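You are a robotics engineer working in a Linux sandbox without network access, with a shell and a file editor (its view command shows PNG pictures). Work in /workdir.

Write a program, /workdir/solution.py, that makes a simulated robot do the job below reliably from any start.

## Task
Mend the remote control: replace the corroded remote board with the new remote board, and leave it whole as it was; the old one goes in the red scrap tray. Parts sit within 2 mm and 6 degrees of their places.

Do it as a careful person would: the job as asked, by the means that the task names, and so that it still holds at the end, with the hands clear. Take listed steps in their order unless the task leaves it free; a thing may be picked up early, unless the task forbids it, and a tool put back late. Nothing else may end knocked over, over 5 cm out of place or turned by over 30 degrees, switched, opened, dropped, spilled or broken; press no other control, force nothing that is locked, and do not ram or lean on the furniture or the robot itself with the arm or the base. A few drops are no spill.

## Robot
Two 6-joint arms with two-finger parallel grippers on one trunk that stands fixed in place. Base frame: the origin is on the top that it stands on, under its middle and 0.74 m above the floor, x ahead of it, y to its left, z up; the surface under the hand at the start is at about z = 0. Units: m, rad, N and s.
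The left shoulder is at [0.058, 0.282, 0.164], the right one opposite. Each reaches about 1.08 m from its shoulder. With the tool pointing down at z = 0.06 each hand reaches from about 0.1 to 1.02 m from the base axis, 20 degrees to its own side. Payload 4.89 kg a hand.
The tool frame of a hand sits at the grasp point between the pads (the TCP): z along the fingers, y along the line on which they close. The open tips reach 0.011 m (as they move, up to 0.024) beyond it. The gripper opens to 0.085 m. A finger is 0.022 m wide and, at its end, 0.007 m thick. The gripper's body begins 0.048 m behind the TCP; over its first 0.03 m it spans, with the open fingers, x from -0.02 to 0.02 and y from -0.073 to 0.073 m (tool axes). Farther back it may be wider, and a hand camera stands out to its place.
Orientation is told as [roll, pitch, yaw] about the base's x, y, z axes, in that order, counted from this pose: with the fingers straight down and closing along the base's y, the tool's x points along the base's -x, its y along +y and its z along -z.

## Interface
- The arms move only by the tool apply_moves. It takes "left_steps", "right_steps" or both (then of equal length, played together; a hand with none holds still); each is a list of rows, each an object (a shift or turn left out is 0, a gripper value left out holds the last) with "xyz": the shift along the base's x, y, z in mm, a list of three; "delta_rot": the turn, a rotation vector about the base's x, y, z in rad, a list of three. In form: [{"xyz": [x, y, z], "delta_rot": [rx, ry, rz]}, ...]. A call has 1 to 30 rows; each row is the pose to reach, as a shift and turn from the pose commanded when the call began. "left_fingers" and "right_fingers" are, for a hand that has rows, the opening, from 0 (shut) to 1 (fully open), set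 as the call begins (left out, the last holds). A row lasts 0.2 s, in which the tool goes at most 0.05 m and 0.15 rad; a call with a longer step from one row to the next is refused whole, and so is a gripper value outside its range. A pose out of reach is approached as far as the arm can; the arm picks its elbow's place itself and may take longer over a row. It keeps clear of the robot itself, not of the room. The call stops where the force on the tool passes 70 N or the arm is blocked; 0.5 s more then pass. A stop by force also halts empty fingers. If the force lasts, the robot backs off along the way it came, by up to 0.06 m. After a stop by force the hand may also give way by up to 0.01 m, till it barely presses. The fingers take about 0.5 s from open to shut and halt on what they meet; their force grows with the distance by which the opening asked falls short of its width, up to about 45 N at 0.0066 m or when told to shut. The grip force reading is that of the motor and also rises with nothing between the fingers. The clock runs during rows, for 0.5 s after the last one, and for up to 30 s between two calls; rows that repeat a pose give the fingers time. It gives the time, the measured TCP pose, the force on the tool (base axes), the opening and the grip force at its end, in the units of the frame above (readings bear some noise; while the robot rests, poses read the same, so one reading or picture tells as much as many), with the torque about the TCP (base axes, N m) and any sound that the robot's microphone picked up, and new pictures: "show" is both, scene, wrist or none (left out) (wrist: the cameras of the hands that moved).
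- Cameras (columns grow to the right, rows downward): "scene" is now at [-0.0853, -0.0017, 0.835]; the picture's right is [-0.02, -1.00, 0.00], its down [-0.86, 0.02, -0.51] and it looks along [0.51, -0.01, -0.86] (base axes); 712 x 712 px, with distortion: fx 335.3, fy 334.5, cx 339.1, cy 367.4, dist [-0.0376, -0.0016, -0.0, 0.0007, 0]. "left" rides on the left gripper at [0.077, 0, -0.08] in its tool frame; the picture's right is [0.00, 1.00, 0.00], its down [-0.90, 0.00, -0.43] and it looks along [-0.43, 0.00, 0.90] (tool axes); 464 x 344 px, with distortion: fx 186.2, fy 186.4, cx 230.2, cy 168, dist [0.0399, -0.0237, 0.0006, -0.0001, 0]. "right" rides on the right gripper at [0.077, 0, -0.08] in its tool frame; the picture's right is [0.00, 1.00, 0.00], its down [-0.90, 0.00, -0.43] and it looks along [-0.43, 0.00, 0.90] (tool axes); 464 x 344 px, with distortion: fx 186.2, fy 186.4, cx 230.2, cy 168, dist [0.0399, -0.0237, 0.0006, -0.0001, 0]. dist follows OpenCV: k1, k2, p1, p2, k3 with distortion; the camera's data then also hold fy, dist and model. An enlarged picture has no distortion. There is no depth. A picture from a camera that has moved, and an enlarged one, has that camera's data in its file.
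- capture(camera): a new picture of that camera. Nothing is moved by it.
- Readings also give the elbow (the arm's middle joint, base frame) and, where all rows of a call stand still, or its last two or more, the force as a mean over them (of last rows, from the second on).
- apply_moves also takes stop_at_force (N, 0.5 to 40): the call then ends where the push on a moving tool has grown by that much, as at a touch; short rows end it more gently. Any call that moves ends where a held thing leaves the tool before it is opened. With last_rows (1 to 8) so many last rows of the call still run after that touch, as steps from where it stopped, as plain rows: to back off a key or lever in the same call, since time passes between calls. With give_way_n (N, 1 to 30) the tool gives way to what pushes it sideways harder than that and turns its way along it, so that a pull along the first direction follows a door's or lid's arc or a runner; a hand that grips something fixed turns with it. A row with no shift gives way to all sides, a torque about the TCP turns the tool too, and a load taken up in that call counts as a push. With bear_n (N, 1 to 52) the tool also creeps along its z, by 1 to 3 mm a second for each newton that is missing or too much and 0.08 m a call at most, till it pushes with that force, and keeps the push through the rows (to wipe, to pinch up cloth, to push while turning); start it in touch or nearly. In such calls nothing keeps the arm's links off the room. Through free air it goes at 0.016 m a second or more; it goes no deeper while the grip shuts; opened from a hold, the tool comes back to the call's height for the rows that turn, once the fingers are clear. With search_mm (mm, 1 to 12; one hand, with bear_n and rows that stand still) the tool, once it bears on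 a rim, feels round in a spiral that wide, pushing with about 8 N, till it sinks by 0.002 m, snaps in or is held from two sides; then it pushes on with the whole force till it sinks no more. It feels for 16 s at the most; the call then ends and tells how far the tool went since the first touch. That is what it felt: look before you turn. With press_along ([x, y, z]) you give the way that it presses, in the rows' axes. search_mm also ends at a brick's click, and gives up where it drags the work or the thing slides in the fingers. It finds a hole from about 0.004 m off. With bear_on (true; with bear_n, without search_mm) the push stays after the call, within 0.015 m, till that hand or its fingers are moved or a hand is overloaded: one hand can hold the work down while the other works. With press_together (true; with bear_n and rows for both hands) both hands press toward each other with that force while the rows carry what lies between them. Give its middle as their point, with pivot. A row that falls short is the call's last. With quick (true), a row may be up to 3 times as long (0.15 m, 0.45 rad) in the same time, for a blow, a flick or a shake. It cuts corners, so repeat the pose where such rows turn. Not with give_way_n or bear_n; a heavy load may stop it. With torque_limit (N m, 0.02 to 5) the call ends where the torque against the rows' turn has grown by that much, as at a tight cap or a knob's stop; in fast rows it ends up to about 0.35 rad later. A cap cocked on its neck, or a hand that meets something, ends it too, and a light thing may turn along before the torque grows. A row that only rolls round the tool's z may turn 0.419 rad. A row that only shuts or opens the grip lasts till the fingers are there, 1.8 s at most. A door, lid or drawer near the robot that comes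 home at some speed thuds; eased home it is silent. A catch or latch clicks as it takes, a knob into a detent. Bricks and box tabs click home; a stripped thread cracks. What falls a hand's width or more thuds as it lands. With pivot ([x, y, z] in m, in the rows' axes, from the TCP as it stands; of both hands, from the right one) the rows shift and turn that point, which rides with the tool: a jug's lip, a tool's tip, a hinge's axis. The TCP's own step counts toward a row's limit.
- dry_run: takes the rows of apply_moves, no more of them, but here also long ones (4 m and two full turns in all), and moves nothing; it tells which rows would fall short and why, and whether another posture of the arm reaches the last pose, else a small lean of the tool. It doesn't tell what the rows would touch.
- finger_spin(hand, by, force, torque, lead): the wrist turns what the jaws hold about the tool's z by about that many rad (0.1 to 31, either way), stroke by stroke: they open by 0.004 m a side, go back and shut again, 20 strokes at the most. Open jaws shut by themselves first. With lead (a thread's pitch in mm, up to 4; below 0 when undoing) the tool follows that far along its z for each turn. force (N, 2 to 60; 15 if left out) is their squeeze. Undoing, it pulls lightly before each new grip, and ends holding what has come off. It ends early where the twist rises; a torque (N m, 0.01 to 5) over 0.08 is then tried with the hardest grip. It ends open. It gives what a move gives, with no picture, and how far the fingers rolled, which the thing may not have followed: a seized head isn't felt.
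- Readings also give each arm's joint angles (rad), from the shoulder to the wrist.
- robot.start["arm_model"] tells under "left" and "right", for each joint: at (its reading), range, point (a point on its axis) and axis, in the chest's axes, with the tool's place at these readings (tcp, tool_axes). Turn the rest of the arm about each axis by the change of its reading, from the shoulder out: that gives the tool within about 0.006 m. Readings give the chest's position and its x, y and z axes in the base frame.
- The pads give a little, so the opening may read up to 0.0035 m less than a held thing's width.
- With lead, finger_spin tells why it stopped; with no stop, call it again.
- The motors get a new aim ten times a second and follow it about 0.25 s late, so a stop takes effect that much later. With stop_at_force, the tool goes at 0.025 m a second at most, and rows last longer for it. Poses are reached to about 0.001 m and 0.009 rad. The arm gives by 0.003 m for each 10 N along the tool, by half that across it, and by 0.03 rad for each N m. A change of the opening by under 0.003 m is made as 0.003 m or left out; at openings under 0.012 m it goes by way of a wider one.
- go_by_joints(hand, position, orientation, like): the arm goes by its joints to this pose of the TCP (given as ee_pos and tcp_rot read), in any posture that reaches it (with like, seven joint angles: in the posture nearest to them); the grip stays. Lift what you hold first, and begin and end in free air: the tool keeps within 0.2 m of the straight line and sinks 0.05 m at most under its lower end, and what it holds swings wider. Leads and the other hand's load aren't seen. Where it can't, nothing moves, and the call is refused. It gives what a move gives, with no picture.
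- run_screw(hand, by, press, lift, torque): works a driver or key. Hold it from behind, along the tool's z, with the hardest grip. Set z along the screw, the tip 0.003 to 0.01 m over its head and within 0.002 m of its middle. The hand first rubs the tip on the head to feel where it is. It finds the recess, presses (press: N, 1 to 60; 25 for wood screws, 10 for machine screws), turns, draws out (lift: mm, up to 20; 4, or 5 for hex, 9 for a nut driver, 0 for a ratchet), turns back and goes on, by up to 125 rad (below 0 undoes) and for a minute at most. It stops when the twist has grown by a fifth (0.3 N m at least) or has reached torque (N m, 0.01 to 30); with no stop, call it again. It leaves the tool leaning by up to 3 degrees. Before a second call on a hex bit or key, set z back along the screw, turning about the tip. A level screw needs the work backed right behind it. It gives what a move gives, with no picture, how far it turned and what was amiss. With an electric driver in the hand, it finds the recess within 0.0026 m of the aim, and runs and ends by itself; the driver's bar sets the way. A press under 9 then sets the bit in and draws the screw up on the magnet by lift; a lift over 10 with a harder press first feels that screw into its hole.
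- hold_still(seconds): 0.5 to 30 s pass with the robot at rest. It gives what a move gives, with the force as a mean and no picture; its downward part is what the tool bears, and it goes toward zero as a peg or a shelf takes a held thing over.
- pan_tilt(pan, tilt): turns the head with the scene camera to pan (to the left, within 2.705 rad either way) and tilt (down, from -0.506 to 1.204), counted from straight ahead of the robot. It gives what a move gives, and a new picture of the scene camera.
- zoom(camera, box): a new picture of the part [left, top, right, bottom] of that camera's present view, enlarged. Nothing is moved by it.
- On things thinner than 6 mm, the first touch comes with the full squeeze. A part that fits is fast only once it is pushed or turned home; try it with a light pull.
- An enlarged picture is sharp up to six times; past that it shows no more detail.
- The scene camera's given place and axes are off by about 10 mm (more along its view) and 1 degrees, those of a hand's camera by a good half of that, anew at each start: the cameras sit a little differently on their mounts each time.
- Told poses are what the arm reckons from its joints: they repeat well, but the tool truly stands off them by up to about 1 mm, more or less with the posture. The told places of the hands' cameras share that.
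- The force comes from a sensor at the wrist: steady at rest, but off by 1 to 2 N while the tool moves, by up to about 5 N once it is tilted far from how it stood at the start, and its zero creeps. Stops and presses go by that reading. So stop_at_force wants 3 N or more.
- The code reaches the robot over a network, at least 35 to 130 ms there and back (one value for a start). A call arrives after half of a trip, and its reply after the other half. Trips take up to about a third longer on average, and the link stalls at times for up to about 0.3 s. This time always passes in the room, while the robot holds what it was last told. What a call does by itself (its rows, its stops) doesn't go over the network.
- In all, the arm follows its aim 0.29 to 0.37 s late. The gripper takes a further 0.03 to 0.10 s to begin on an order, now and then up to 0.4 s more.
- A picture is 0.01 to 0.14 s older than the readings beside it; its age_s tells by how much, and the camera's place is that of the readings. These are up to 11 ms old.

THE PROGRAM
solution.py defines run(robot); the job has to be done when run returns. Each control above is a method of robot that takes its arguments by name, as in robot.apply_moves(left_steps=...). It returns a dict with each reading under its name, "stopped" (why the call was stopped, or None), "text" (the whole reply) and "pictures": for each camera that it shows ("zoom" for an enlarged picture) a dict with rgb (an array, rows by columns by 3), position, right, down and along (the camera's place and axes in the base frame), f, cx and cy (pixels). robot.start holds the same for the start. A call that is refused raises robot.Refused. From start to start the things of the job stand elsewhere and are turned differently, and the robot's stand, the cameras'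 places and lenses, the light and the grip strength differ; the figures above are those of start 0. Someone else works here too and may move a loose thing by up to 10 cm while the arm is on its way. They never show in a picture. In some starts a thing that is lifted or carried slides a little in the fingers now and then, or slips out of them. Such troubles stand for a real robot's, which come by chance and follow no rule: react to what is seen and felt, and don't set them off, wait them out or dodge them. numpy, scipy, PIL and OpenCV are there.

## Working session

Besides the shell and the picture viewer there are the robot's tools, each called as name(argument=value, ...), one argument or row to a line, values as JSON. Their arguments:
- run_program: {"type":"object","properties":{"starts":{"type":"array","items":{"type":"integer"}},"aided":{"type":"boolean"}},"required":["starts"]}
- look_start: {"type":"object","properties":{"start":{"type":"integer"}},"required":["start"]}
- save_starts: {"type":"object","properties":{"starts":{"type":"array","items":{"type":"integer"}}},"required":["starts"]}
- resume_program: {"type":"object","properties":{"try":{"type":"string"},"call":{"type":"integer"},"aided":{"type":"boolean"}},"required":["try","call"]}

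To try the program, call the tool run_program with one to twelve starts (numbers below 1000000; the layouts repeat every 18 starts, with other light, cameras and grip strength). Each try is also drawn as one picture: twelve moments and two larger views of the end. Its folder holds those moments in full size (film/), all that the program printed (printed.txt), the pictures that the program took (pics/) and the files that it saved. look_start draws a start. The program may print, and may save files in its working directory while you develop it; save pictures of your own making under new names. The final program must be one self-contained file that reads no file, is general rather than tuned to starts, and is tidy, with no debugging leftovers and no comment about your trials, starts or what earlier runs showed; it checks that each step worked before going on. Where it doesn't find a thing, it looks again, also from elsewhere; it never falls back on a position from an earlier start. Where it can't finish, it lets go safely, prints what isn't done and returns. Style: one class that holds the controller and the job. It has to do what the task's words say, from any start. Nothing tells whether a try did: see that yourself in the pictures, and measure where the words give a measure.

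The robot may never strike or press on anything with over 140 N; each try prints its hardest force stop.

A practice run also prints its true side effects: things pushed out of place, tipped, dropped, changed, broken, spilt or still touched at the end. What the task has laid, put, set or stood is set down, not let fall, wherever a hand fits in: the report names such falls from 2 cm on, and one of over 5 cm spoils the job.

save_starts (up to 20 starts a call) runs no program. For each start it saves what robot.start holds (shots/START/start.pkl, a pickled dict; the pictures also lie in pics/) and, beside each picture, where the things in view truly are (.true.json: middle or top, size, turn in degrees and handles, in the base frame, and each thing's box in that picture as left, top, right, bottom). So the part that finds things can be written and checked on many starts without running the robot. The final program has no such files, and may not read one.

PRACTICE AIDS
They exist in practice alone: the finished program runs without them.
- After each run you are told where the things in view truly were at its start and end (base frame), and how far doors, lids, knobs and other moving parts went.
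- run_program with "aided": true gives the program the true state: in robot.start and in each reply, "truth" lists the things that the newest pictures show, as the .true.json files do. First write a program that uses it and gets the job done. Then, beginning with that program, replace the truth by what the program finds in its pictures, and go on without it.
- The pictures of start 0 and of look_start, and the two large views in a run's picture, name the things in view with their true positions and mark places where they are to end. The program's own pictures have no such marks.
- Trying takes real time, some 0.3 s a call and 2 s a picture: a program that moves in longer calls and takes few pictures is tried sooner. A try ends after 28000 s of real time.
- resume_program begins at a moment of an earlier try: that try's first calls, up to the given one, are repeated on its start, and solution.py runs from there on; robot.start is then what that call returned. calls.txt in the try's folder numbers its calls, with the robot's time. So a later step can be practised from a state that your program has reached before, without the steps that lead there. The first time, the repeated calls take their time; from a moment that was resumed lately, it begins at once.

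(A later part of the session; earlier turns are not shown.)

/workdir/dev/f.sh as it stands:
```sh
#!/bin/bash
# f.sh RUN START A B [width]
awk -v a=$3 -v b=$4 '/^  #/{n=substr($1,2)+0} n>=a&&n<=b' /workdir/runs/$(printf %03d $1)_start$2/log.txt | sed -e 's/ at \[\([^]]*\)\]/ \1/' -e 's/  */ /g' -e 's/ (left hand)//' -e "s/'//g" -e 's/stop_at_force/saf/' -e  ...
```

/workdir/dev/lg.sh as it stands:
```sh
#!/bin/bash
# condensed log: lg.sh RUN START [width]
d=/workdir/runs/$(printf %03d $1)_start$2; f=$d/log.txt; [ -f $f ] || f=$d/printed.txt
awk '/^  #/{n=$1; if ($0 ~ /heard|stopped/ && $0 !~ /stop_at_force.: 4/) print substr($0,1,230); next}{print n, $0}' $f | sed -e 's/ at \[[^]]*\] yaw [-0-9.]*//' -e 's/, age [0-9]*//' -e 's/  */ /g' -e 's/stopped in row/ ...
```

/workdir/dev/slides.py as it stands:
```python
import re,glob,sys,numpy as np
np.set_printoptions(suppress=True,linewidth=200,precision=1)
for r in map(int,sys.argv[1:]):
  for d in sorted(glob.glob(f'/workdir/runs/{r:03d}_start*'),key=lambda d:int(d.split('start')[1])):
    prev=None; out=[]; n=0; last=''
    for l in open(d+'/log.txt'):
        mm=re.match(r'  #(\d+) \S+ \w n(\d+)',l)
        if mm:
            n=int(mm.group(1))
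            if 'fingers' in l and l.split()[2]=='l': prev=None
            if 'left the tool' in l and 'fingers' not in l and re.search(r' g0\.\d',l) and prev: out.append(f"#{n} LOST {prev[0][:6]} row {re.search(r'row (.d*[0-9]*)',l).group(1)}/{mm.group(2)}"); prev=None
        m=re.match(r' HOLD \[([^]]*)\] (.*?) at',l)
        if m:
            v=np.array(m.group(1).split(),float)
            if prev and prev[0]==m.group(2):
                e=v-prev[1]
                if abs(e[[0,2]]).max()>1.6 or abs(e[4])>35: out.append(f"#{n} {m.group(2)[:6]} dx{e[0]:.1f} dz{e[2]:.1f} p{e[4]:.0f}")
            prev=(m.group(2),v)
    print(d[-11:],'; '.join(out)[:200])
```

run_program(
  starts=[22,23,24,25,26,27,28,29,30,31,32,33],
  aided=false,
)

```text
start 22: the program ran to its end; ended at 18 s after 11 calls; force stops 0; side effects: none; picture: runs/038_start22/film.png
truly, at the start (base frame, m): remote body middle [0.238, 0.082, 0.02], turned -91.0 degrees; new remote board middle [0.378, -0.075, 0.016], turned -87.0 degrees; rubber keypad middle [0.238, 0.102, 0.032], turned -91.0 degrees; face plate middle [0.238, 0.102, 0.026], turned -91.0 degrees; red scrap tray top [0.291, 0.341, 0.011], turned 93.0 degrees; remote control leaflet middle [0.573, 0.079, 0.133], turned -91.0 degrees; job board middle [0.292, 0.13, 0.008], turned -87.0 degrees; scrap tray middle [0.291, 0.341, 0.016], turned -87.0 degrees; blue t-shirt middle [0.454, 0.751, 0.046], its own corners (two of the hem, then the upper outer ends) [[0.411, 0.653, 0.002], [0.43, 0.685, 0.001], [0.494, 0.655, 0.03], [0.479, 0.655, 0.004]], the middle of its top edge [0.475, 0.81, 0.079], 13% lying open
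truly, at the end (base frame, m): remote body middle [0.238, 0.082, 0.02], turned -91.0 degrees; new remote board middle [0.378, -0.075, 0.016], turned -87.0 degrees; rubber keypad middle [0.238, 0.102, 0.032], turned -91.0 degrees; face plate middle [0.238, 0.102, 0.026], turned -91.0 degrees; red scrap tray top [0.291, 0.341, 0.011], turned 93.0 degrees; scrap tray middle [0.291, 0.341, 0.016], turned -87.0 degrees; remote control leaflet middle [0.573, 0.079, 0.133], turned -91.0 degrees; blue t-shirt middle [0.454, 0.751, 0.046], its own corners (two of the hem, then the upper outer ends) [[0.411, 0.653, 0.002], [0.43, 0.685, 0.001], [0.494, 0.655, 0.03], [0.479, 0.655, 0.004]], the middle of its top edge [0.475, 0.81, 0.079], 13% lying open
Stopped: cannot see the job board, scrap tray.

start 23: the program ran to its end; ended at 405 s after 250 calls; force stops 0; side effects: none; picture: runs/038_start23/film.png
truly, at the start (base frame, m): remote body middle [0.317, 0.098, 0.02], turned -82.0 degrees; new remote board middle [0.383, -0.136, 0.016], turned -89.0 degrees; rubber keypad middle [0.314, 0.118, 0.032], turned -82.0 degrees; face plate middle [0.314, 0.118, 0.026], turned -82.0 degrees; red scrap tray top [0.308, 0.282, 0.011], turned 91.0 degrees; remote control leaflet middle [0.548, 0.092, 0.133], turned -91.0 degrees; blue t-shirt middle [0.454, 0.701, 0.046], its own corners (two of the hem, then the upper outer ends) [[0.411, 0.603, 0.002], [0.43, 0.635, 0.001], [0.494, 0.605, 0.03], [0.479, 0.605, 0.004]], the middle of its top edge [0.475, 0.76, 0.079], 13% lying open; job board middle [0.303, 0.072, 0.008], turned -89.0 degrees; scrap tray middle [0.308, 0.282, 0.016], turned -89.0 degrees
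truly, at the end (base frame, m): remote body middle [0.316, 0.097, 0.02], turned -82.0 degrees; new remote board middle [0.314, 0.117, 0.026], turned -82.0 degrees; rubber keypad middle [0.313, 0.117, 0.032], turned -82.0 degrees; face plate middle [0.313, 0.117, 0.026], turned -82.0 degrees; corroded remote board middle [0.309, 0.281, 0.012], turned 2.0 degrees; red scrap tray top [0.308, 0.282, 0.011], turned 91.0 degrees; scrap tray middle [0.308, 0.282, 0.016], turned -89.0 degrees; blue t-shirt middle [0.454, 0.701, 0.046], its own corners (two of the hem, then the upper outer ends) [[0.411, 0.603, 0.002], [0.43, 0.635, 0.001], [0.494, 0.605, 0.03], [0.479, 0.605, 0.004]], the middle of its top edge [0.475, 0.76, 0.079], 13% lying open; remote control leaflet middle [0.548, 0.092, 0.133], turned -91.0 degrees
The remote is mended, and the old board is in the scrap tray.

start 24: the program ran to its end; ended at 450 s after 260 calls; force stops 0; side effects: none; picture: runs/038_start24/film.png
truly, at the start (base frame, m): remote body middle [0.332, -0.004, 0.02], turned -103.0 degrees; new remote board middle [0.406, -0.196, 0.016], turned -90.0 degrees; rubber keypad middle [0.337, 0.016, 0.032], turned -103.0 degrees; face plate middle [0.337, 0.016, 0.026], turned -103.0 degrees; red scrap tray top [0.342, 0.224, 0.011], turned 90.0 degrees; remote control leaflet middle [0.598, 0.077, 0.133], turned -85.0 degrees; scrap tray middle [0.342, 0.224, 0.016], turned -90.0 degrees; blue t-shirt middle [0.504, 0.651, 0.046], its own corners (two of the hem, then the upper outer ends) [[0.461, 0.553, 0.002], [0.48, 0.585, 0.001], [0.544, 0.555, 0.03], [0.529, 0.555, 0.004]], the middle of its top edge [0.525, 0.71, 0.079], 13% lying open; job board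 middle [0.332, 0.014, 0.008], turned -90.0 degrees
truly, at the end (base frame, m): remote body middle [0.333, -0.004, 0.02], turned -103.0 degrees; new remote board middle [0.337, 0.015, 0.026], turned -103.0 degrees; rubber keypad middle [0.337, 0.015, 0.032], turned -103.0 degrees; face plate middle [0.337, 0.015, 0.026], turned -103.0 degrees; corroded remote board middle [0.343, 0.224, 0.012], turned 0.0 degrees; red scrap tray top [0.342, 0.224, 0.011], turned 90.0 degrees; blue t-shirt middle [0.504, 0.651, 0.046], its own corners (two of the hem, then the upper outer ends) [[0.461, 0.553, 0.002], [0.48, 0.585, 0.001], [0.544, 0.555, 0.03], [0.529, 0.555, 0.004]], the middle of its top edge [0.525, 0.71, 0.079], 13% lying open; scrap tray middle [0.342, 0.224, 0.016], turned -90.0 degrees; remote control leaflet middle [0.598, 0.077, 0.133], turned -85.0 degrees
Trying again to take the keypad out: the keypad slipped out of the fingers.
The remote is mended, and the old board is in the scrap tray.

start 25: the program ran to its end; ended at 434 s after 250 calls; force stops 0; side effects: none; picture: runs/038_start25/film.png
truly, at the start (base frame, m): remote body middle [0.284, 0.037, 0.02], turned -124.0 degrees; new remote board middle [0.364, -0.142, 0.016], turned -92.0 degrees; rubber keypad middle [0.295, 0.054, 0.032], turned -124.0 degrees; face plate middle [0.295, 0.054, 0.026], turned -124.0 degrees; red scrap tray top [0.31, 0.28, 0.011], turned 88.0 degrees; remote control leaflet middle [0.544, -0.043, 0.133], turned -92.0 degrees; scrap tray middle [0.31, 0.28, 0.016], turned -92.0 degrees; blue t-shirt middle [0.454, 0.701, 0.046], its own corners (two of the hem, then the upper outer ends) [[0.411, 0.603, 0.002], [0.43, 0.635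, 0.001], [0.494, 0.605, 0.03], [0.479, 0.605, 0.004]], the middle of its top edge [0.475, 0.76, 0.079], 13% lying open; job board middle [0.295, 0.07, 0.008], turned -92.0 degrees
truly, at the end (base frame, m): remote body middle [0.284, 0.037, 0.02], turned -124.0 degrees; new remote board middle [0.295, 0.053, 0.026], turned -124.0 degrees; rubber keypad middle [0.294, 0.053, 0.032], turned -124.0 degrees; face plate middle [0.295, 0.053, 0.026], turned -124.0 degrees; corroded remote board middle [0.311, 0.28, 0.012], turned -2.0 degrees; red scrap tray top [0.31, 0.28, 0.011], turned 88.0 degrees; scrap tray middle [0.31, 0.28, 0.016], turned -92.0 degrees; blue t-shirt middle [0.454, 0.701, 0.046], its own corners (two of the hem, then the upper outer ends) [[0.411, 0.603, 0.002], [0.43, 0.635, 0.001], [0.494, 0.605, 0.03], [0.479, 0.605, 0.004]], the middle of its top edge [0.475, 0.76, 0.079], 13% lying open
The remote is mended, and the old board is in the scrap tray.

start 26: the program ran to its end; ended at 466 s after 290 calls; force stops 0; side effects: none; picture: runs/038_start26/film.png
truly, at the start (base frame, m): remote body middle [0.259, -0.012, 0.02], turned -90.0 degrees; new remote board middle [0.396, -0.209, 0.016], turned -94.0 degrees; rubber keypad middle [0.259, 0.008, 0.032], turned -90.0 degrees; face plate middle [0.259, 0.008, 0.026], turned -90.0 degrees; red scrap tray top [0.36, 0.214, 0.011], turned 86.0 degrees; remote control leaflet middle [0.625, -0.076, 0.133], turned -90.0 degrees; scrap tray middle [0.36, 0.214, 0.016], turned -94.0 degrees; job board middle [0.336, 0.006, 0.008], turned -94.0 degrees
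truly, at the end (base frame, m): remote body middle [0.261, -0.011, 0.02], turned -90.0 degrees; new remote board middle [0.261, 0.009, 0.026], turned -90.0 degrees; rubber keypad middle [0.261, 0.009, 0.032], turned -90.0 degrees; face plate middle [0.261, 0.009, 0.026], turned -90.0 degrees; corroded remote board middle [0.36, 0.214, 0.012], turned -4.0 degrees; red scrap tray top [0.36, 0.214, 0.011], turned 86.0 degrees; blue t-shirt middle [0.504, 0.651, 0.046], its own corners (two of the hem, then the upper outer ends) [[0.461, 0.553, 0.002], [0.48, 0.585, 0.001], [0.544, 0.555, 0.03], [0.529, 0.555, 0.004]], the middle of its top edge [0.525, 0.71, 0.079], 13% lying open; scrap tray middle [0.36, 0.214, 0.016], turned -94.0 degrees
Trying again to take the keypad out: the keypad slipped out of the fingers.
The remote is mended, and the old board is in the scrap tray.

start 27: the program ran to its end; ended at 431 s after 266 calls; force stops 0; side effects: none; picture: runs/038_start27/film.png
truly, at the start (base frame, m): remote body middle [0.305, 0.049, 0.02], turned -116.0 degrees; new remote board middle [0.423, -0.212, 0.016], turned -90.0 degrees; rubber keypad middle [0.314, 0.067, 0.032], turned -116.0 degrees; face plate middle [0.314, 0.067, 0.026], turned -116.0 degrees; red scrap tray top [0.356, 0.208, 0.011], turned 90.0 degrees; remote control leaflet middle [0.619, 0.057, 0.133], turned -89.0 degrees; job board middle [0.347, -0.002, 0.008], turned -90.0 degrees; blue t-shirt middle [0.504, 0.651, 0.046], its own corners (two of the hem, then the upper outer ends) [[0.461, 0.553, 0.002], [0.48, 0.585, 0.001], [0.544, 0.555, 0.03], [0.529, 0.555, 0.004]], the middle of its top edge [0.525, 0.71, 0.079], 13% lying open
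truly, at the end (base frame, m): remote body middle [0.304, 0.049, 0.02], turned -116.0 degrees; new remote board middle [0.313, 0.067, 0.026], turned -116.0 degrees; rubber keypad middle [0.313, 0.067, 0.032], turned -116.0 degrees; face plate middle [0.313, 0.067, 0.026], turned -116.0 degrees; corroded remote board middle [0.356, 0.208, 0.012], turned 0.0 degrees; red scrap tray top [0.356, 0.208, 0.011], turned 90.0 degrees; blue t-shirt middle [0.504, 0.651, 0.046], its own corners (two of the hem, then the upper outer ends) [[0.461, 0.553, 0.002], [0.48, 0.585, 0.001], [0.544, 0.555, 0.03], [0.529, 0.555, 0.004]], the middle of its top edge [0.525, 0.71, 0.079], 13% lying open; scrap tray middle [0.356, 0.208, 0.016], turned -90.0 degrees
Trying again to fit the keypad: the keypad slipped out of the fingers.
The remote is mended, and the old board is in the scrap tray.

start 28: the program ran to its end; ended at 697 s after 331 calls; force stops 0; side effects: none; picture: runs/038_start28/film.png
truly, at the start (base frame, m): remote body middle [0.328, 0.01, 0.02], turned -87.0 degrees; new remote board middle [0.427, -0.192, 0.016], turned -91.0 degrees; rubber keypad middle [0.327, 0.03, 0.032], turned -87.0 degrees; face plate middle [0.327, 0.03, 0.026], turned -87.0 degrees; red scrap tray top [0.367, 0.228, 0.011], turned 89.0 degrees; remote control leaflet middle [0.616, -0.061, 0.133], turned -90.0 degrees; scrap tray middle [0.367, 0.228, 0.016], turned -91.0 degrees; job board middle [0.354, 0.019, 0.008], turned -91.0 degrees
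truly, at the end (base frame, m): remote body middle [0.329, 0.014, 0.02], turned -89.0 degrees; new remote board middle [0.426, -0.192, 0.016], turned -91.0 degrees; rubber keypad middle [0.277, -0.191, 0.02], turned -91.0 degrees; face plate middle [0.351, -0.192, 0.013], turned -91.0 degrees; corroded remote board middle [0.284, 0.033, 0.008], turned -89.0 degrees; red scrap tray top [0.367, 0.229, 0.011], turned 89.0 degrees; blue t-shirt middle [0.504, 0.651, 0.046], its own corners (two of the hem, then the upper outer ends) [[0.461, 0.553, 0.002], [0.48, 0.585, 0.001], [0.544, 0.555, 0.03], [0.529, 0.555, 0.004]], the middle of its top edge [0.525, 0.71, 0.079], 13% lying open; scrap tray middle [0.367, 0.229, 0.016], turned -91.0 degrees
Trying again to put the old board in the scrap tray: the old board had to be drawn clear first.
Trying again to put the old board in the scrap tray: the old board had to be drawn clear first.
Trying again to put the old board in the scrap tray: the old board had to be drawn clear first.
Trying again to put the old board in the scrap tray: the old board had to be drawn clear first.
Trying again to put the old board in the scrap tray: the old board had to be drawn clear first.
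Trying again to put the old board in the scrap tray: the old board had to be drawn clear first.
Trying again to put the old board in the scrap tray: the old board had to be drawn clear first.
Trying again to put the old board in the scrap tray: the old board had to be drawn clear first.
Trying again to put the old board in the scrap tray: the old board had to be drawn clear first.
Trying again to put the old board in the scrap tray: the old board had to be drawn clear first.
Trying again to put the old board in the scrap tray: the old board had to be drawn clear first.
Trying again to put the old board in the scrap tray: the old board had to be drawn clear first.
Trying again to put the old board in the scrap tray: the old board had to be drawn clear first.
Trying again to put the old board in the scrap tray: the old board had to be drawn clear first.
Stopped: could not put the old board in the scrap tray.

start 29: the program ran to its end; ended at 407 s after 254 calls; force stops 0; side effects: none; picture: runs/038_start29/film.png
truly, at the start (base frame, m): remote body middle [0.296, -0.051, 0.02], turned -83.0 degrees; new remote board middle [0.422, -0.211, 0.016], turned -90.0 degrees; rubber keypad middle [0.294, -0.031, 0.032], turned -83.0 degrees; face plate middle [0.294, -0.031, 0.026], turned -83.0 degrees; red scrap tray top [0.356, 0.208, 0.011], turned 90.0 degrees; remote control leaflet middle [0.61, -0.07, 0.133], turned -88.0 degrees; scrap tray middle [0.356, 0.208, 0.016], turned -90.0 degrees; job board middle [0.347, -0.002, 0.008], turned -90.0 degrees
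truly, at the end (base frame, m): remote body middle [0.297, -0.05, 0.02], turned -82.0 degrees; new remote board middle [0.295, -0.031, 0.026], turned -83.0 degrees; rubber keypad middle [0.294, -0.031, 0.032], turned -82.0 degrees; face plate middle [0.294, -0.031, 0.026], turned -82.0 degrees; corroded remote board middle [0.356, 0.208, 0.012], turned 0.0 degrees; red scrap tray top [0.356, 0.208, 0.011], turned 90.0 degrees; blue t-shirt middle [0.503, 0.652, 0.046], its own corners (two of the hem, then the upper outer ends) [[0.461, 0.553, 0.002], [0.479, 0.585, 0.001], [0.543, 0.555, 0.03], [0.529, 0.555, 0.004]], the middle of its top edge [0.525, 0.71, 0.079], 13% lying open; scrap tray middle [0.356, 0.208, 0.016], turned -90.0 degrees
The remote is mended, and the old board is in the scrap tray.

start 30: the program ran to its end; ended at 389 s after 252 calls; force stops 0; side effects: none; picture: runs/038_start30/film.png
truly, at the start (base frame, m): remote body middle [0.335, -0.053, 0.02], turned -66.0 degrees; new remote board middle [0.442, -0.197, 0.016], turned -85.0 degrees; rubber keypad middle [0.326, -0.035, 0.032], turned -66.0 degrees; face plate middle [0.326, -0.035, 0.026], turned -66.0 degrees; red scrap tray top [0.344, 0.216, 0.011], turned 95.0 degrees; remote control leaflet middle [0.62, 0.07, 0.133], turned -91.0 degrees; scrap tray middle [0.344, 0.216, 0.016], turned -85.0 degrees; job board middle [0.35, 0.006, 0.008], turned -85.0 degrees
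truly, at the end (base frame, m): remote body middle [0.333, -0.054, 0.02], turned -66.0 degrees; new remote board middle [0.325, -0.036, 0.026], turned -66.0 degrees; rubber keypad middle [0.325, -0.036, 0.032], turned -66.0 degrees; face plate middle [0.325, -0.036, 0.026], turned -66.0 degrees; corroded remote board middle [0.344, 0.216, 0.012], turned 4.0 degrees; red scrap tray top [0.344, 0.216, 0.011], turned 95.0 degrees; blue t-shirt middle [0.504, 0.651, 0.046], its own corners (two of the hem, then the upper outer ends) [[0.461, 0.553, 0.002], [0.48, 0.585, 0.001], [0.544, 0.555, 0.03], [0.529, 0.555, 0.004]], the middle of its top edge [0.525, 0.71, 0.079], 13% lying open; scrap tray middle [0.344, 0.216, 0.016], turned -85.0 degrees; remote control leaflet middle [0.62, 0.07, 0.133], turned -91.0 degrees
The remote is mended, and the old board is in the scrap tray.

start 31: the program ran to its end; ended at 401 s after 249 calls; force stops 0; side effects: none; picture: runs/038_start31/film.png
truly, at the start (base frame, m): remote body middle [0.264, 0.095, 0.02], turned -46.0 degrees; new remote board middle [0.317, -0.149, 0.016], turned -92.0 degrees; rubber keypad middle [0.25, 0.109, 0.032], turned -46.0 degrees; face plate middle [0.25, 0.109, 0.026], turned -46.0 degrees; red scrap tray top [0.265, 0.273, 0.011], turned 88.0 degrees; remote control leaflet middle [0.506, 0.125, 0.133], turned -91.0 degrees; scrap tray middle [0.265, 0.273, 0.016], turned -92.0 degrees; blue t-shirt middle [0.404, 0.701, 0.046], its own corners (two of the hem, then the upper outer ends) [[0.361, 0.603, 0.002], [0.38, 0.635, 0.001], [0.444, 0.605, 0.03], [0.429, 0.605, 0.004]], the middle of its top edge [0.425, 0.76, 0.079], 13% lying open
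truly, at the end (base frame, m): remote body middle [0.264, 0.095, 0.02], turned -45.0 degrees; new remote board middle [0.249, 0.109, 0.026], turned -46.0 degrees; rubber keypad middle [0.25, 0.109, 0.032], turned -45.0 degrees; face plate middle [0.25, 0.109, 0.026], turned -46.0 degrees; corroded remote board middle [0.265, 0.273, 0.012], turned -2.0 degrees; red scrap tray top [0.265, 0.273, 0.011], turned 88.0 degrees; remote control leaflet middle [0.506, 0.125, 0.133], turned -91.0 degrees; scrap tray middle [0.265, 0.273, 0.016], turned -92.0 degrees
The remote is mended, and the old board is in the scrap tray.

start 32: the program ran to its end; ended at 449 s after 267 calls; force stops 0; side effects: none; picture: runs/038_start32/film.png
truly, at the start (base frame, m): remote body middle [0.299, -0.008, 0.02], turned -88.0 degrees; new remote board middle [0.444, -0.156, 0.016], turned -86.0 degrees; rubber keypad middle [0.298, 0.012, 0.032], turned -88.0 degrees; face plate middle [0.298, 0.012, 0.026], turned -88.0 degrees; red scrap tray top [0.347, 0.258, 0.011], turned 94.0 degrees; remote control leaflet middle [0.617, 0.072, 0.133], turned -89.0 degrees; scrap tray middle [0.347, 0.258, 0.016], turned -86.0 degrees; job board middle [0.353, 0.048, 0.008], turned -86.0 degrees
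truly, at the end (base frame, m): remote body middle [0.301, -0.009, 0.02], turned -89.0 degrees; new remote board middle [0.3, 0.011, 0.026], turned -89.0 degrees; rubber keypad middle [0.3, 0.011, 0.032], turned -89.0 degrees; face plate middle [0.3, 0.011, 0.026], turned -88.0 degrees; corroded remote board middle [0.349, 0.257, 0.012], turned 5.0 degrees; red scrap tray top [0.347, 0.258, 0.011], turned 94.0 degrees; scrap tray middle [0.347, 0.258, 0.016], turned -86.0 degrees; blue t-shirt middle [0.504, 0.701, 0.046], its own corners (two of the hem, then the upper outer ends) [[0.461, 0.603, 0.002], [0.48, 0.635, 0.001], [0.544, 0.605, 0.03], [0.529, 0.605, 0.004]], the middle of its top edge [0.525, 0.76, 0.079], 13% lying open; remote control leaflet middle [0.617, 0.072, 0.133], turned -89.0 degrees
The remote is mended, and the old board is in the scrap tray.

start 33: the program ran to its end; ended at 411 s after 269 calls; force stops 0; side effects: none; picture: runs/038_start33/film.png
truly, at the start (base frame, m): remote body middle [0.324, 0.004, 0.02], turned -123.0 degrees; new remote board middle [0.405, -0.195, 0.016], turned -95.0 degrees; rubber keypad middle [0.334, 0.02, 0.032], turned -123.0 degrees; face plate middle [0.334, 0.02, 0.026], turned -123.0 degrees; red scrap tray top [0.376, 0.229, 0.011], turned 85.0 degrees; remote control leaflet middle [0.617, 0.009, 0.133], turned -93.0 degrees; scrap tray middle [0.376, 0.229, 0.016], turned -95.0 degrees; job board middle [0.348, 0.02, 0.008], turned -95.0 degrees
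truly, at the end (base frame, m): remote body middle [0.325, 0.004, 0.02], turned -123.0 degrees; new remote board middle [0.336, 0.02, 0.026], turned -123.0 degrees; rubber keypad middle [0.336, 0.02, 0.032], turned -123.0 degrees; face plate middle [0.336, 0.021, 0.026], turned -123.0 degrees; corroded remote board middle [0.378, 0.228, 0.012], turned -5.0 degrees; red scrap tray top [0.376, 0.229, 0.011], turned 85.0 degrees; blue t-shirt middle [0.504, 0.651, 0.046], its own corners (two of the hem, then the upper outer ends) [[0.461, 0.553, 0.002], [0.48, 0.585, 0.001], [0.544, 0.555, 0.03], [0.529, 0.555, 0.004]], the middle of its top edge [0.525, 0.71, 0.079], 13% lying open; scrap tray middle [0.376, 0.229, 0.016], turned -95.0 degrees
The remote is mended, and the old board is in the scrap tray.
```

```bash
cd /workdir; cat runs/038_start22/log.txt | cut -c1-200; ls runs/038_start22/pics; python3 dev/slides.py 38; dev/lg.sh 38 28 200 | sed -n '/scrap tray$/,$p' | head -60
```

```text
===== find the parts
  #1 1s l n3 [0.4996, 0.4201, 0.3399] [0.0, 0.0, 0.0] F[-0.3, -0.1, 0.0] w0.0853 g0.0  
  #2 3s r n4 [0.4749, -0.0038, 0.3399] [0.003, 0.0, 0.004] F[0.3, 0.0, -0.1] w0.0853 g0.1  
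  #3 6s r n14 [0.5, -0.45, 0.3401] [0.003, -0.002, 0.004] F[0.3, 0.8, 0.1] w0.0853 g0.0  
  #4 pan_tilt 
  #5 zoom 
 REJECT [0.46, 0.32, 0.25, 0.2] job board at [286.1 114.7  -7.9] yaw -87.4 tilt 2.4
 ACCEPT [0.96, 0.24, 0.19, 0.19] remote at [235.5  91.9 -14.7] yaw -91.5 tilt 2.4
 ACCEPT [1.0, 0.59, 0.53, 0.52] new board at [368.4 -84.6   1.2] yaw -86.7 tilt 1.2
 REJECT [0.44, 0.36, 0.35, 0.3] scrap tray at [276.3 318.7   5.8] yaw 2.3 tilt 0.5
  #6 pan_tilt 
  #7 zoom 
 REJECT [0.44, 0.25, 0.23, 0.21] job board at [287.9 114.4  -6.7] yaw -87.4 tilt 2.4
 REJECT [0.44, 0.35, 0.34, 0.3] scrap tray at [278.7 319.2   5.2] yaw 2.4 tilt 0.6
  #8 pan_tilt 
  #9 zoom 
 REJECT [0.46, 0.36, 0.25, 0.21] job board at [284.1 115.6  -8.6] yaw -87.4 tilt 2.4
 REJECT [0.45, 0.37, 0.26, 0.19] scrap tray at [274.1 318.8   6.5] yaw 2.2 tilt 0.4
Stopped: cannot see the job board, scrap tray.
Not done: find the parts; calibrate the hand's camera; take the face plate off; take the keypad out; put the old board in the scrap tray; fit the new board; fit the keypad; snap the face plate on
  #10 17s l n2 [0.4995, 0.4202, 0.3398] [0.0, 0.0, 0.0] F[-0.1, -0.1, 0.1] w0.0853 g0.1  
  #11 18s r n2 [0.5, -0.4501, 0.3402] [0.002, -0.002, 0.004] F[0.3, 0.5, 0.1] w0.0853 g0.1  
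000_left.json
000_left.png
000_right.json
000_right.png
000_scene.json
000_scene.png
005_scene.json
005_scene.png
006_zoom.json
006_zoom.png
007_scene.json
007_scene.png
008_zoom.json
008_zoom.png
009_scene.json
009_scene.png
010_zoom.json
010_zoom.png
038_start22 
038_start23 
038_start24 #84 LOST keypad row 12/30
038_start25 #189 keypad dx0.8 dz2.6 p4
038_start26 #95 keypad dx-0.4 dz2.1 p-32; #151 old bo dx-2.1 dz0.5 p-0
038_start27 #109 old bo dx2.1 dz0.2 p17; #175 LOST keypad row 15/15
038_start28 
038_start29 
038_start30 
038_start31 #183 keypad dx0.6 dz2.6 p-9; #214 face p dx0.7 dz3.1 p3
038_start32 #124 old bo dx-1.7 dz0.7 p49; #128 old bo dx-0.7 dz-0.4 p-43
038_start33 
#102 ===== put the old board in the scrap tray
#106 REJECT [0.27, 0.23, 0.1, 0.27] old board tilt 13.9
#106 ACCEPT [0.24, 0.23, 0.23, 0.22] old board tilt 25.6
#109 ACCEPT [0.51, 0.35, 0.34, 0.55] old board tilt 25.2
#109 REJECT [0.0, 0.0, 0.0] scrap tray tilt 0.0
#112 ACCEPT [0.5, 0.33, 0.32, 0.52] old board tilt 25.2
#119 Trying again to put the old board in the scrap tray: the old board had to be drawn clear first.
#122 REJECT [0.08, 0.08, 0.08, 0.08] old board tilt 0.0
#122 ACCEPT [0.44, 0.16, 0.12, 0.11] old board tilt 20.7
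#125 ACCEPT [0.53, 0.29, 0.27, 0.55] old board tilt 20.4
#125 REJECT [0.0, 0.0, 0.0] scrap tray tilt 0.0
#128 ACCEPT [0.52, 0.42, 0.26, 0.39] old board tilt 20.6
#135 Trying again to put the old board in the scrap tray: the old board had to be drawn clear first.
#138 REJECT [0.08, 0.08, 0.08, 0.08] old board tilt 0.0
#138 ACCEPT [0.97, 0.31, 0.31, 0.29] old board tilt 0.3
#141 ACCEPT [0.84, 0.27, 0.26] old board tilt 0.6
#141 REJECT [0.0, 0.0, 0.0] scrap tray tilt 0.0
#144 ACCEPT [0.87, 0.3, 0.26] old board tilt 0.2
#151 Trying again to put the old board in the scrap tray: the old board had to be drawn clear first.
#154 REJECT [0.08, 0.08, 0.08, 0.08] old board tilt 0.0
#154 ACCEPT [0.96, 0.32, 0.31, 0.3] old board tilt 0.2
#157 ACCEPT [0.83, 0.26, 0.26] old board tilt 0.7
#157 REJECT [0.0, 0.0, 0.0] scrap tray tilt 0.0
#160 ACCEPT [0.86, 0.27, 0.26] old board tilt 0.5
#167 Trying again to put the old board in the scrap tray: the old board had to be drawn clear first.
#170 REJECT [0.08, 0.08, 0.08, 0.08] old board tilt 0.0
#170 ACCEPT [0.95, 0.31, 0.31, 0.29] old board tilt 0.3
#173 ACCEPT [0.84, 0.26, 0.25] old board tilt 0.1
#173 REJECT [0.0, 0.0, 0.0] scrap tray tilt 0.0
#176 ACCEPT [0.86, 0.28, 0.25] old board tilt 0.6
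#183 Trying again to put the old board in the scrap tray: the old board had to be drawn clear first.
#186 REJECT [0.08, 0.08, 0.08, 0.08] old board tilt 0.0
#186 ACCEPT [0.93, 0.31, 0.31, 0.29] old board tilt 0.3
#189 ACCEPT [0.84, 0.26, 0.25] old board tilt 0.8
#189 REJECT [0.0, 0.0, 0.0] scrap tray tilt 0.0
#192 ACCEPT [0.86, 0.27, 0.26] old board tilt 0.6
#199 Trying again to put the old board in the scrap tray: the old board had to be drawn clear first.
#202 REJECT [0.08, 0.08, 0.08, 0.08] old board tilt 0.0
#202 ACCEPT [0.95, 0.31, 0.3, 0.29] old board tilt 0.5
#205 ACCEPT [0.86, 0.27, 0.26] old board tilt 0.5
#205 REJECT [0.0, 0.0, 0.0] scrap tray tilt 0.0
#208 ACCEPT [0.86, 0.27, 0.26] old board tilt 0.3
#215 Trying again to put the old board in the scrap tray: the old board had to be drawn clear first.
#218 REJECT [0.08, 0.08, 0.08, 0.08] old board tilt 0.0
#218 ACCEPT [0.95, 0.31, 0.3, 0.28] old board tilt 0.4
#221 ACCEPT [0.85, 0.27, 0.27] old board tilt 0.2
#221 REJECT [0.0, 0.0, 0.0] scrap tray tilt 0.0
#224 ACCEPT [0.87, 0.27, 0.26] old board tilt 0.4
#232 Trying again to put the old board in the scrap tray: the old board had to be drawn clear first.
#235 REJECT [0.08, 0.08, 0.08, 0.08] old board tilt 0.0
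#235 ACCEPT [0.93, 0.31, 0.3, 0.29] old board tilt 0.3
#238 ACCEPT [0.84, 0.27, 0.26] old board tilt 0.6
#238 REJECT [0.0, 0.0, 0.0] scrap tray tilt 0.0
#241 ACCEPT [0.86, 0.28, 0.26] old board tilt 0.2
#248 Trying again to put the old board in the scrap tray: the old board had to be drawn clear first.
#251 REJECT [0.08, 0.08, 0.08, 0.08] old board tilt 0.0
#251 ACCEPT [0.88, 0.31, 0.31, 0.29] old board tilt 0.5
#254 ACCEPT [0.83, 0.25, 0.24] old board tilt 0.1
#254 REJECT [0.0, 0.0, 0.0] scrap tray tilt 0.0
#257 ACCEPT [0.87, 0.29, 0.28] old board tilt 0.4
```

View /workdir/runs/038_start22/pics/006_zoom.png

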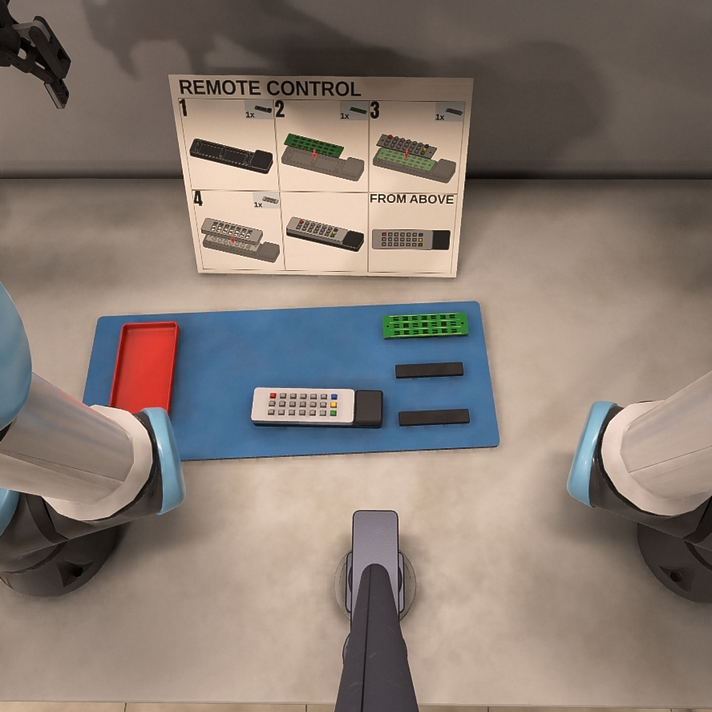

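```bash
cd /workdir; dev/f.sh 38 28 68 152 170; ls runs/038_start28/pics | tr '\n' ' '
```

```text
 #68 129s l n2 [0.3505 -0.2115 0.0794] [-0.007 0.0 -1.592] F[-0.4 0.8 0.0] w0.0851 g0.2 {left_fingers: 1.0} 
 #69 131s l n3 [0.3506 -0.2115 0.0703] [0.002 0.0 -1.592] F[0.0 0.1 0.5] w0.0851 g0.1 {saf: 7} 
 #70 132s l n1 [0.3507 -0.2116 0.0704] [0.004 -0.002 -1.592] F[0.0 0.1 0.6] w0.0851 g0.1 {show: wrist} 
 ACCEPT [0.98 0.29 0.29] face plate 351.4 -191.7 6.9 yaw -91.1 tilt 0.5
===== take the keypad out
 #71 133s l n3 [0.3506 -0.2115 0.0802] [0.002 -0.002 -1.592] F[0.0 0.1 0.0] w0.0851 g0.0 
 #72 136s l n8 [0.3287 0.0111 0.0798] [0.0 0.0 -1.526] F[-0.2 0.0 0.4] w0.0851 g0.0 {left_fingers: 1.0} 
 #73 137s l n3 [0.3284 0.0109 0.0703] [0.0 0.002 -1.526] F[-0.5 -0.2 0.4] w0.0851 g0.2 {saf: 7} 
 #74 138s l n1 [0.3284 0.0109 0.0703] [0.0 0.002 -1.526] F[-0.1 -0.1 -0.3] w0.0851 g0.1 {show: wrist} 
 ACCEPT [0.99 0.24 0.22] keypad 327.5 30.7 27. yaw -87.7 tilt 0.4
 #75 139s l n3 [0.3287 0.011 0.0804] [0.0 0.002 -1.526] F[0.1 0.1 -0.2] w0.0851 g0.1 
 #76 140s l n2 [0.3276 0.0231 0.0803] [0.0 0.002 -1.526] F[-0.2 0.1 0.4] w0.0391 g0.1 {left_fingers: 0.462} 
 #77 142s l n4 [0.3277 0.0236 0.0698] [0.0 0.002 -1.526] F[-0.5 0.1 0.4] w0.0391 g0.1 {saf: 7} 
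 #78 144s l n5 [0.3278 0.0236 0.0588] [0.0 0.002 -1.526] F[-0.3 0.0 0.6] w0.0391 g0.0 {saf: 7} 
 #79 145s l n1 [0.3278 0.0236 0.0588] [0.0 0.002 -1.526] F[-0.1 -0.2 0.2] w0.0391 g0.0 {show: wrist} 
 ACCEPT [0.99 0.37 0.23] keypad 327.3 30.9 27. yaw -87.7 tilt 0.3
 #80 146s l n3 [0.3276 0.0234 0.0529] [0.0 0.002 -1.526] F[-0.3 0.1 0.1] w0.0391 g0.2 {saf: 7} 
 #81 148s l n4 [0.3276 0.0233 0.0536] [-0.002 0.002 -1.526] F[-0.4 0.5 0.6] w0.0232 g4.6 {left_fingers: 0.281} 
 #82 150s l n3 [0.3275 0.0236 0.0591] [-0.002 0.002 -1.526] F[-0.2 0.1 -0.8] w0.0232 g3.6 
 #83 151s l n4 [0.3274 0.0237 0.0589] [-0.002 0.003 -1.526] F[0.0 0.3 -1.1] w0.0216 g25.0 {left_fingers: 0.199} 
 #84 153s l n3 [0.3274 0.0235 0.0713] [-0.002 0.003 -1.526] F[0.0 0.3 -0.7] w0.0216 g25.3 
 #85 154s l n1 [0.3273 0.0236 0.0712] [-0.002 0.003 -1.526] F[-0.2 0.4 -0.6] w0.0223 g25.0 {show: wrist} 
 HOLD [ 7.4 -0.4 27.4 -4.3 -15.8 5.6] keypad 326.5 31.1 43.8 yaw -87.8 tilt 0.7
 #86 155s l n2 [0.3273 0.0235 0.0741] [0.0 0.002 -1.526] F[-0.3 0.0 0.4] w0.0253 g29.3 
 #87 158s l n13 [0.3289 -0.2054 0.0756] [-0.002 0.018 -1.583] F[-0.2 -0.3 0.5] w0.032 g40.2 
 #88 159s l n1 [0.329 -0.2053 0.0756] [-0.002 0.018 -1.583] F[-0.3 0.1 0.2] w0.032 g39.8 {show: wrist} 
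 HOLD [ 7.3 -0.8 27. -0.2 -9.9 5.2] keypad 328.3 -197.5 48.7 yaw -91.0 tilt 0.5
 ACCEPT [0.9 0.26 0.24] rest 2 276.8 -189.9 7.4 yaw -90.9 tilt 0.0
 #89 161s l n4 [0.2778 -0.1978 0.0731] [-0.002 0.009 -1.583] F[0.0 -0.1 0.0] w0.032 g40.0 
 #90 163s l n3 [0.2779 -0.1978 0.0665] [-0.002 0.009 -1.583] F[0.0 -0.2 0.5] w0.032 g39.7 {saf: 7} 
 #91 164s l n1 [0.2779 -0.1978 0.0665] [-0.002 0.009 -1.583] F[0.3 -0.4 0.6] w0.032 g40.3 {show: wrist} 
 HOLD [ 7.2 -0.2 26.8 -4.5 -4.9 5.6] keypad 277.7 -190.4 39.8 yaw -91.0 tilt 0.3
 #92 167s l n8 [0.2774 -0.197 0.0487] [-0.002 0.009 -1.583] F[-0.2 -0.5 0.5] w0.032 g39.9 {saf: 7} 
 #93 168s l n2 [0.2774 -0.197 0.0488] [-0.002 0.009 -1.583] F[0.0 -0.2 0.6] w0.032 g39.8 
 #94 169s l n2 [0.2767 -0.1969 0.0474] [-0.002 0.009 -1.583] F[-0.4 0.2 0.5] w0.032 g40.2 
 #95 170s l n2 [0.2771 -0.1978 0.048] [-0.002 0.009 -1.583] F[-0.3 0.0 0.4] w0.032 g40.2 
 #96 171s l n2 [0.2771 -0.1978 0.048] [-0.002 0.009 -1.583] F[-0.6 0.0 0.4] w0.032 g39.7 
 #97 174s l n13 [0.2768 -0.1978 0.0424] [-0.002 0.007 -1.583] F[-0.1 -0.1 1.3] w0.032 g39.7 {saf: 4} [row 11: F
 #98 176s l n4 [0.2768 -0.1978 0.0423] [-0.002 0.007 -1.583] F[-0.1 0.1 0.6] w0.0391 g0.1 {left_fingers: 0.462} 
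 #99 178s l n6 [0.2769 -0.1975 0.0801] [-0.002 0.007 -1.583] F[0.1 0.1 0.3] w0.0391 g0.1 
 #100 180s l n2 [0.2761 -0.2102 0.0801] [-0.002 -0.002 -1.583] F[-0.5 0.4 0.2] w0.0851 g0.1 {left_fingers: 1.0} 
 #101 181s l n4 [0.276 -0.2101 0.0701] [-0.002 -0.002 -1.583] F[0.0 0.1 0.8] w0.0851 g0.0 {saf: 7} 
 #102 182s l n1 [0.276 -0.2102 0.0702] [-0.002 -0.002 -1.583] F[-0.2 0.2 0.6] w0.0851 g0.1 {show: wrist} 
 ACCEPT [0.98 0.19 0.17] keypad 276.6 -190.3 15.7 yaw -91.0 tilt 0.1
===== put the old board in the scrap tray
 #103 184s l n3 [0.276 -0.2106 0.0803] [-0.002 -0.002 -1.583] F[-0.1 -0.2 0.3] w0.0851 g0.1 
 #104 186s l n8 [0.3278 0.0108 0.08] [-0.002 0.002 -1.522] F[-0.2 -0.1 0.1] w0.0851 g0.1 {left_fingers: 1.0} 
 #105 188s l n3 [0.3286 0.0113 0.0701] [-0.002 0.0 -1.519] F[-0.5 0.2 0.7] w0.0851 g0.1 {saf: 7} 
 #106 188s l n1 [0.3287 0.0113 0.0701] [-0.002 0.0 -1.519] F[-0.4 -0.1 0.7] w0.0851 g0.1 {show: wrist} 
 REJECT [0.27 0.23 0.1 0.27] old board 314.5 32.5 25.9 yaw -89.1 tilt 13.9
 ACCEPT [0.24 0.23 0.23 0.22] old board 291.8 31. 14.4 yaw -87.5 tilt 25.6
 #107 192s l n3 [0.3284 0.0109 0.0799] [-0.002 0.0 -1.519] F[0.0 -0.2 0.2] w0.0851 g0.0 
 #108 194s l n3 [0.293 0.011 0.0903] [-0.001 0.0 -1.527] F[0.2 0.1 0.4] w0.0851 g0.0 {left_fingers: 1.0} 
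 #109 195s l n1 [0.2932 0.011 0.0903] [-0.001 0.0 -1.527] F[0.2 0.0 0.5] w0.0851 g0.1 {show: wrist} 
 ACCEPT [0.51 0.35 0.34 0.55] old board 291.9 31.1 14.3 yaw -87.6 tilt 25.2
 REJECT [0.0 0.0 0.0] scrap tray 341. 200.8 7.4 yaw -5.4 tilt 0.0
 #110 197s l n2 [0.293 0.0112 0.0802] [-0.001 0.0 -1.527] F[0.1 0.0 0.7] w0.0851 g0.0 {left_fingers: 1.0} 
 #111 199s l n4 [0.2928 0.011 0.07] [-0.001 0.0 -1.527] F[-0.4 -0.2 0.2] w0.0851 g0.1 {saf: 7} 
 #112 200s l n1 [0.2928 0.011 0.0701] [-0.001 0.0 -1.527] F[-0.1 -0.6 0.5] w0.0851 g0.1 {show: wrist} 
 ACCEPT [0.5 0.33 0.32 0.52] old board 291.9 31.1 14.4 yaw -87.6 tilt 25.2
 #113 202s l n3 [0.293 0.011 0.0801] [-0.001 0.0 -1.527] F[-0.7 -0.1 -0.3] w0.0851 g0.0 
 #114 203s l n2 [0.2917 0.0311 0.0802] [-0.001 -0.002 -1.527] F[-0.1 -0.3 0.2] w0.0851 g0.0 
 #115 205s l n6 [0.2918 0.031 0.0559] [-0.001 0.0 -1.527] F[-0.2 0.1 0.3] w0.0851 g0.0 {saf: 7} 
 #116 212s l n30 [0.2913 0.0311 0.036] [0.0 0.0 -1.527] F[-0.8 -0.1 1.9] w0.0851 g0.1 {saf: 4} [row 28: F
 #117 218s l n30 [0.2222 0.0499 0.0214] [-0.001 0.0 -1.527] F[-0.1 -0.4 0.7] w0.0851 g0.1 {bear_n: 4} 
 #118 223s l n17 [0.1852 0.0597 0.017] [0.004 -0.002 -1.527] F[0.1 -0.6 4.7] w0.0851 g0.0 {bear_n: 4} 
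 #119 225s l n9 [0.1847 0.06 0.0791] [-0.002 0.0 -1.527] F[-0.3 -0.2 0.0] w0.0851 g0.1 
Trying again to put the old board in the scrap tray: the old board had to be drawn clear first.
 #120 226s l n2 [0.1863 0.0393 0.0789] [-0.003 0.0 -1.527] F[-0.1 0.1 0.7] w0.0851 g0.0 {left_fingers: 1.0} 
 #121 228s l n3 [0.1861 0.0396 0.0703] [-0.003 0.0 -1.527] F[0.0 -0.6 0.5] w0.0851 g0.1 {saf: 7} 
 #122 229s l n1 [0.1861 0.0396 0.0704] [-0.003 0.0 -1.527] F[-0.2 -0.5 0.4] w0.0851 g0.0 {show: wrist} 
 REJECT [0.08 0.08 0.08 0.08] old board 203.7 86.4 34.5 yaw -90.9 tilt 0.0
 ACCEPT [0.44 0.16 0.12 0.11] old board 285.4 31.1 14.1 yaw -87.4 tilt 20.7
 #123 233s l n3 [0.1861 0.0395 0.0801] [-0.002 0.0 -1.527] F[-0.1 -0.3 -0.4] w0.0851 g0.1 
 #124 234s l n4 [0.2867 0.0118 0.0899] [-0.003 0.0 -1.527] F[-0.9 0.0 0.6] w0.0851 g0.1 {left_fingers: 1.0} 
 #125 235s l n1 [0.2865 0.0118 0.0899] [-0.002 0.0 -1.527] F[-0.9 -0.1 0.3] w0.0851 g0.1 {show: wrist} 
 ACCEPT [0.53 0.29 0.27 0.55] old board 285.6 31.3 12.6 yaw -87.6 tilt 20.4
 REJECT [0.0 0.0 0.0] scrap tray 341. 200.8 7.4 yaw -5.4 tilt 0.0
 #126 237s l n2 [0.2858 0.0116 0.0797] [-0.002 0.0 -1.527] F[-0.5 -0.1 0.8] w0.0851 g0.1 {left_fingers: 1.0} 
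 #127 239s l n4 [0.2861 0.0116 0.0698] [-0.003 0.0 -1.527] F[-0.2 -0.1 0.6] w0.0851 g0.0 {saf: 7} 
 #128 240s l n1 [0.2861 0.0116 0.0699] [-0.002 0.0 -1.527] F[-0.2 0.0 0.8] w0.0851 g0.1 {show: wrist} 
 ACCEPT [0.52 0.42 0.26 0.39] old board 285.6 31.3 12.8 yaw -87.6 tilt 20.6
 #129 243s l n3 [0.2862 0.0114 0.0801] [-0.002 0.0 -1.527] F[-0.2 0.2 0.0] w0.0851 g0.1 
 #130 244s l n2 [0.285 0.0311 0.0799] [-0.002 0.0 -1.527] F[-0.4 -0.4 0.2] w0.0851 g0.1 
 #131 246s l n7 [0.2851 0.0312 0.0539] [-0.003 0.0 -1.527] F[-0.2 -0.2 0.8] w0.0851 g0.0 {saf: 7} 
 #132 252s l n30 [0.2854 0.0312 0.0359] [0.004 0.0 -1.527] F[-0.8 0.0 1.0] w0.0851 g0.1 {saf: 4} [row 27: F
 #133 259s l n30 [0.2161 0.0498 0.0192] [0.007 0.0 -1.527] F[1.7 -0.6 2.9] w0.0851 g0.2 {bear_n: 4} 
 #134 262s l n11 [0.1938 0.0557 0.0176] [0.009 -0.002 -1.528] F[2.3 -1.8 3.2] w0.0851 g0.4 {bear_n: 4} 
 #135 264s l n9 [0.1928 0.0561 0.0789] [0.002 0.0 -1.527] F[-0.5 0.0 0.2] w0.0851 g0.1 
Trying again to put the old board in the scrap tray: the old board had to be drawn clear first.
 #136 265s l n2 [0.1949 0.036 0.0795] [0.002 0.002 -1.532] F[-0.1 -0.2 0.0] w0.0851 g0.0 {left_fingers: 1.0} 
 #137 267s l n3 [0.195 0.0359 0.0701] [0.002 0.001 -1.536] F[0.0 -0.2 0.6] w0.0851 g0.0 {saf: 7} 
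 #138 268s l n1 [0.1951 0.0359 0.07] [0.002 0.001 -1.536] F[-0.2 0.0 0.8] w0.0851 g0.1 {show: wrist} 
 REJECT [0.08 0.08 0.08 0.08] old board 208.6 81.6 25.8 yaw -91.0 tilt 0.0
 ACCEPT [0.97 0.31 0.31 0.29] old board 283.1 31.1 6.5 yaw -88.0 tilt 0.3
 #139 271s l n3 [0.195 0.0359 0.0802] [0.002 0.001 -1.536] F[-0.1 0.2 0.1] w0.0851 g0.2 
 #140 273s l n4 [0.2843 0.0106 0.0901] [0.002 0.001 -1.536] F[-0.4 0.1 0.3] w0.0851 g0.1 {left_fingers: 1.0} 
 #141 274s l n1 [0.2843 0.0107 0.0901] [0.002 0.001 -1.536] F[-0.2 0.0 0.3] w0.0851 g0.1 {show: wrist} 
 ACCEPT [0.84 0.27 0.26] old board 282.3 31.2 5.1 yaw -87.8 tilt 0.6
 REJECT [0.0 0.0 0.0] scrap tray 341. 200.8 7.4 yaw -5.4 tilt 0.0
 #142 275s l n2 [0.2832 0.0107 0.0804] [0.002 0.001 -1.536] F[0.0 -0.5 0.5] w0.0851 g0.0 {left_fingers: 1.0} 
 #143 277s l n4 [0.2833 0.0106 0.07] [0.002 0.001 -1.536] F[-0.3 -0.6 0.7] w0.0851 g0.0 {saf: 7} 
 #144 278s l n1 [0.2833 0.0106 0.0701] [0.002 0.001 -1.536] F[-0.2 -0.7 0.7] w0.0851 g0.0 {show: wrist} 
 ACCEPT [0.87 0.3 0.26] old board 282.6 31.3 5.4 yaw -87.8 tilt 0.2
 #145 280s l n3 [0.2834 0.0105 0.0796] [0.002 0.001 -1.536] F[-0.2 -0.1 -0.1] w0.0851 g0.0 
 #146 281s l n2 [0.2823 0.0308 0.0796] [0.002 0.001 -1.536] F[-0.4 -0.2 0.6] w0.0851 g0.0 
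 #147 283s l n8 [0.2823 0.0315 0.0491] [0.002 0.001 -1.536] F[-0.3 -0.5 0.6] w0.0851 g0.0 {saf: 7} 
 #148 288s l n30 [0.2827 0.0315 0.0358] [0.005 0.001 -1.534] F[-0.5 0.0 0.6] w0.0851 g0.0 {saf: 4} [row 21: F
 #149 295s l n30 [0.2142 0.0499 0.018] [0.0 0.001 -1.534] F[0.5 -0.4 2.7] w0.0851 g0.5 {bear_n: 4} 
 #150 298s l n11 [0.1914 0.0551 0.0179] [0.002 0.0 -1.534] F[3.1 -0.7 3.9] w0.0851 g0.0 {bear_n: 4} 
 #151 300s l n9 [0.1907 0.0559 0.0784] [-0.003 0.002 -1.534] F[0.0 -0.3 0.3] w0.0851 g0.1 
Trying again to put the old board in the scrap tray: the old board had to be drawn clear first.
 #152 301s l n2 [0.1918 0.0353 0.0799] [-0.003 0.002 -1.534] F[-0.1 -0.2 0.7] w0.0851 g0.1 {left_fingers: 1.0} 
000_left.json 000_left.png 000_right.json 000_right.png 000_scene.json 000_scene.png 005_scene.json 005_scene.png 006_zoom.json 006_zoom.png 009_left.json 009_left.png 011_left.json 011_left.png 014_left.json 014_left.png 016_left.json 016_left.png 019_left.json 019_left.png 022_left.json 022_left.png 026_left.json 026_left.png 036_left.json 036_left.png 039_left.json 039_left.png 046_left.json 046_left.png 074_left.json 074_left.png 075_left.json 075_left.png 078_left.json 078_left.png 082_left.json 082_left.png 091_left.json 091_left.png 095_left.json 095_left.png 101_left.json 101_left.png 108_left.json 108_left.png 112_left.json 112_left.png 115_left.json 115_left.png 128_left.json 128_left.png 133_left.json 133_left.png 137_left.json 137_left.png 140_left.json 140_left.png 152_left.json 152_left.png 156_left.json 156_left.png 159_left.json 159_left.png 171_left.json 171_left.png 174_left.json 174_left.png 178_left.json 178_left.png 189_left.json 189_left.png 192_left.json 192_left.png 196_left.json 196_left.png 207_left.json 207_left.png 210_left.json 210_left.png 214_left.json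 214_left.png 225_left.json 225_left.png 228_left.json 228_left.png 231_left.json 231_left.png 242_left.json 242_left.png 246_left.json 246_left.png 249_left.json 249_left.png 260_left.json 260_left.png 263_left.json 263_left.png 266_left.json 266_left.png 278_left.json 278_left.png 282_left.json 282_left.png 285_left.json 285_left.png 296_left.json 296_left.png 299_left.json 299_left.png 302_left.json 302_left.png 313_left.json 313_left.png 316_left.json 316_left.png 319_left.json 319_left.png 330_left.json 330_left.png 333_left.json 333_left.png 336_left.json 336_left.png 347_left.json 347_left.png 350_left.json 350_left.png 353_left.json 353_left.png 364_left.json 364_left.png 367_left.json 367_left.png 370_left.json 370_left.png 
```

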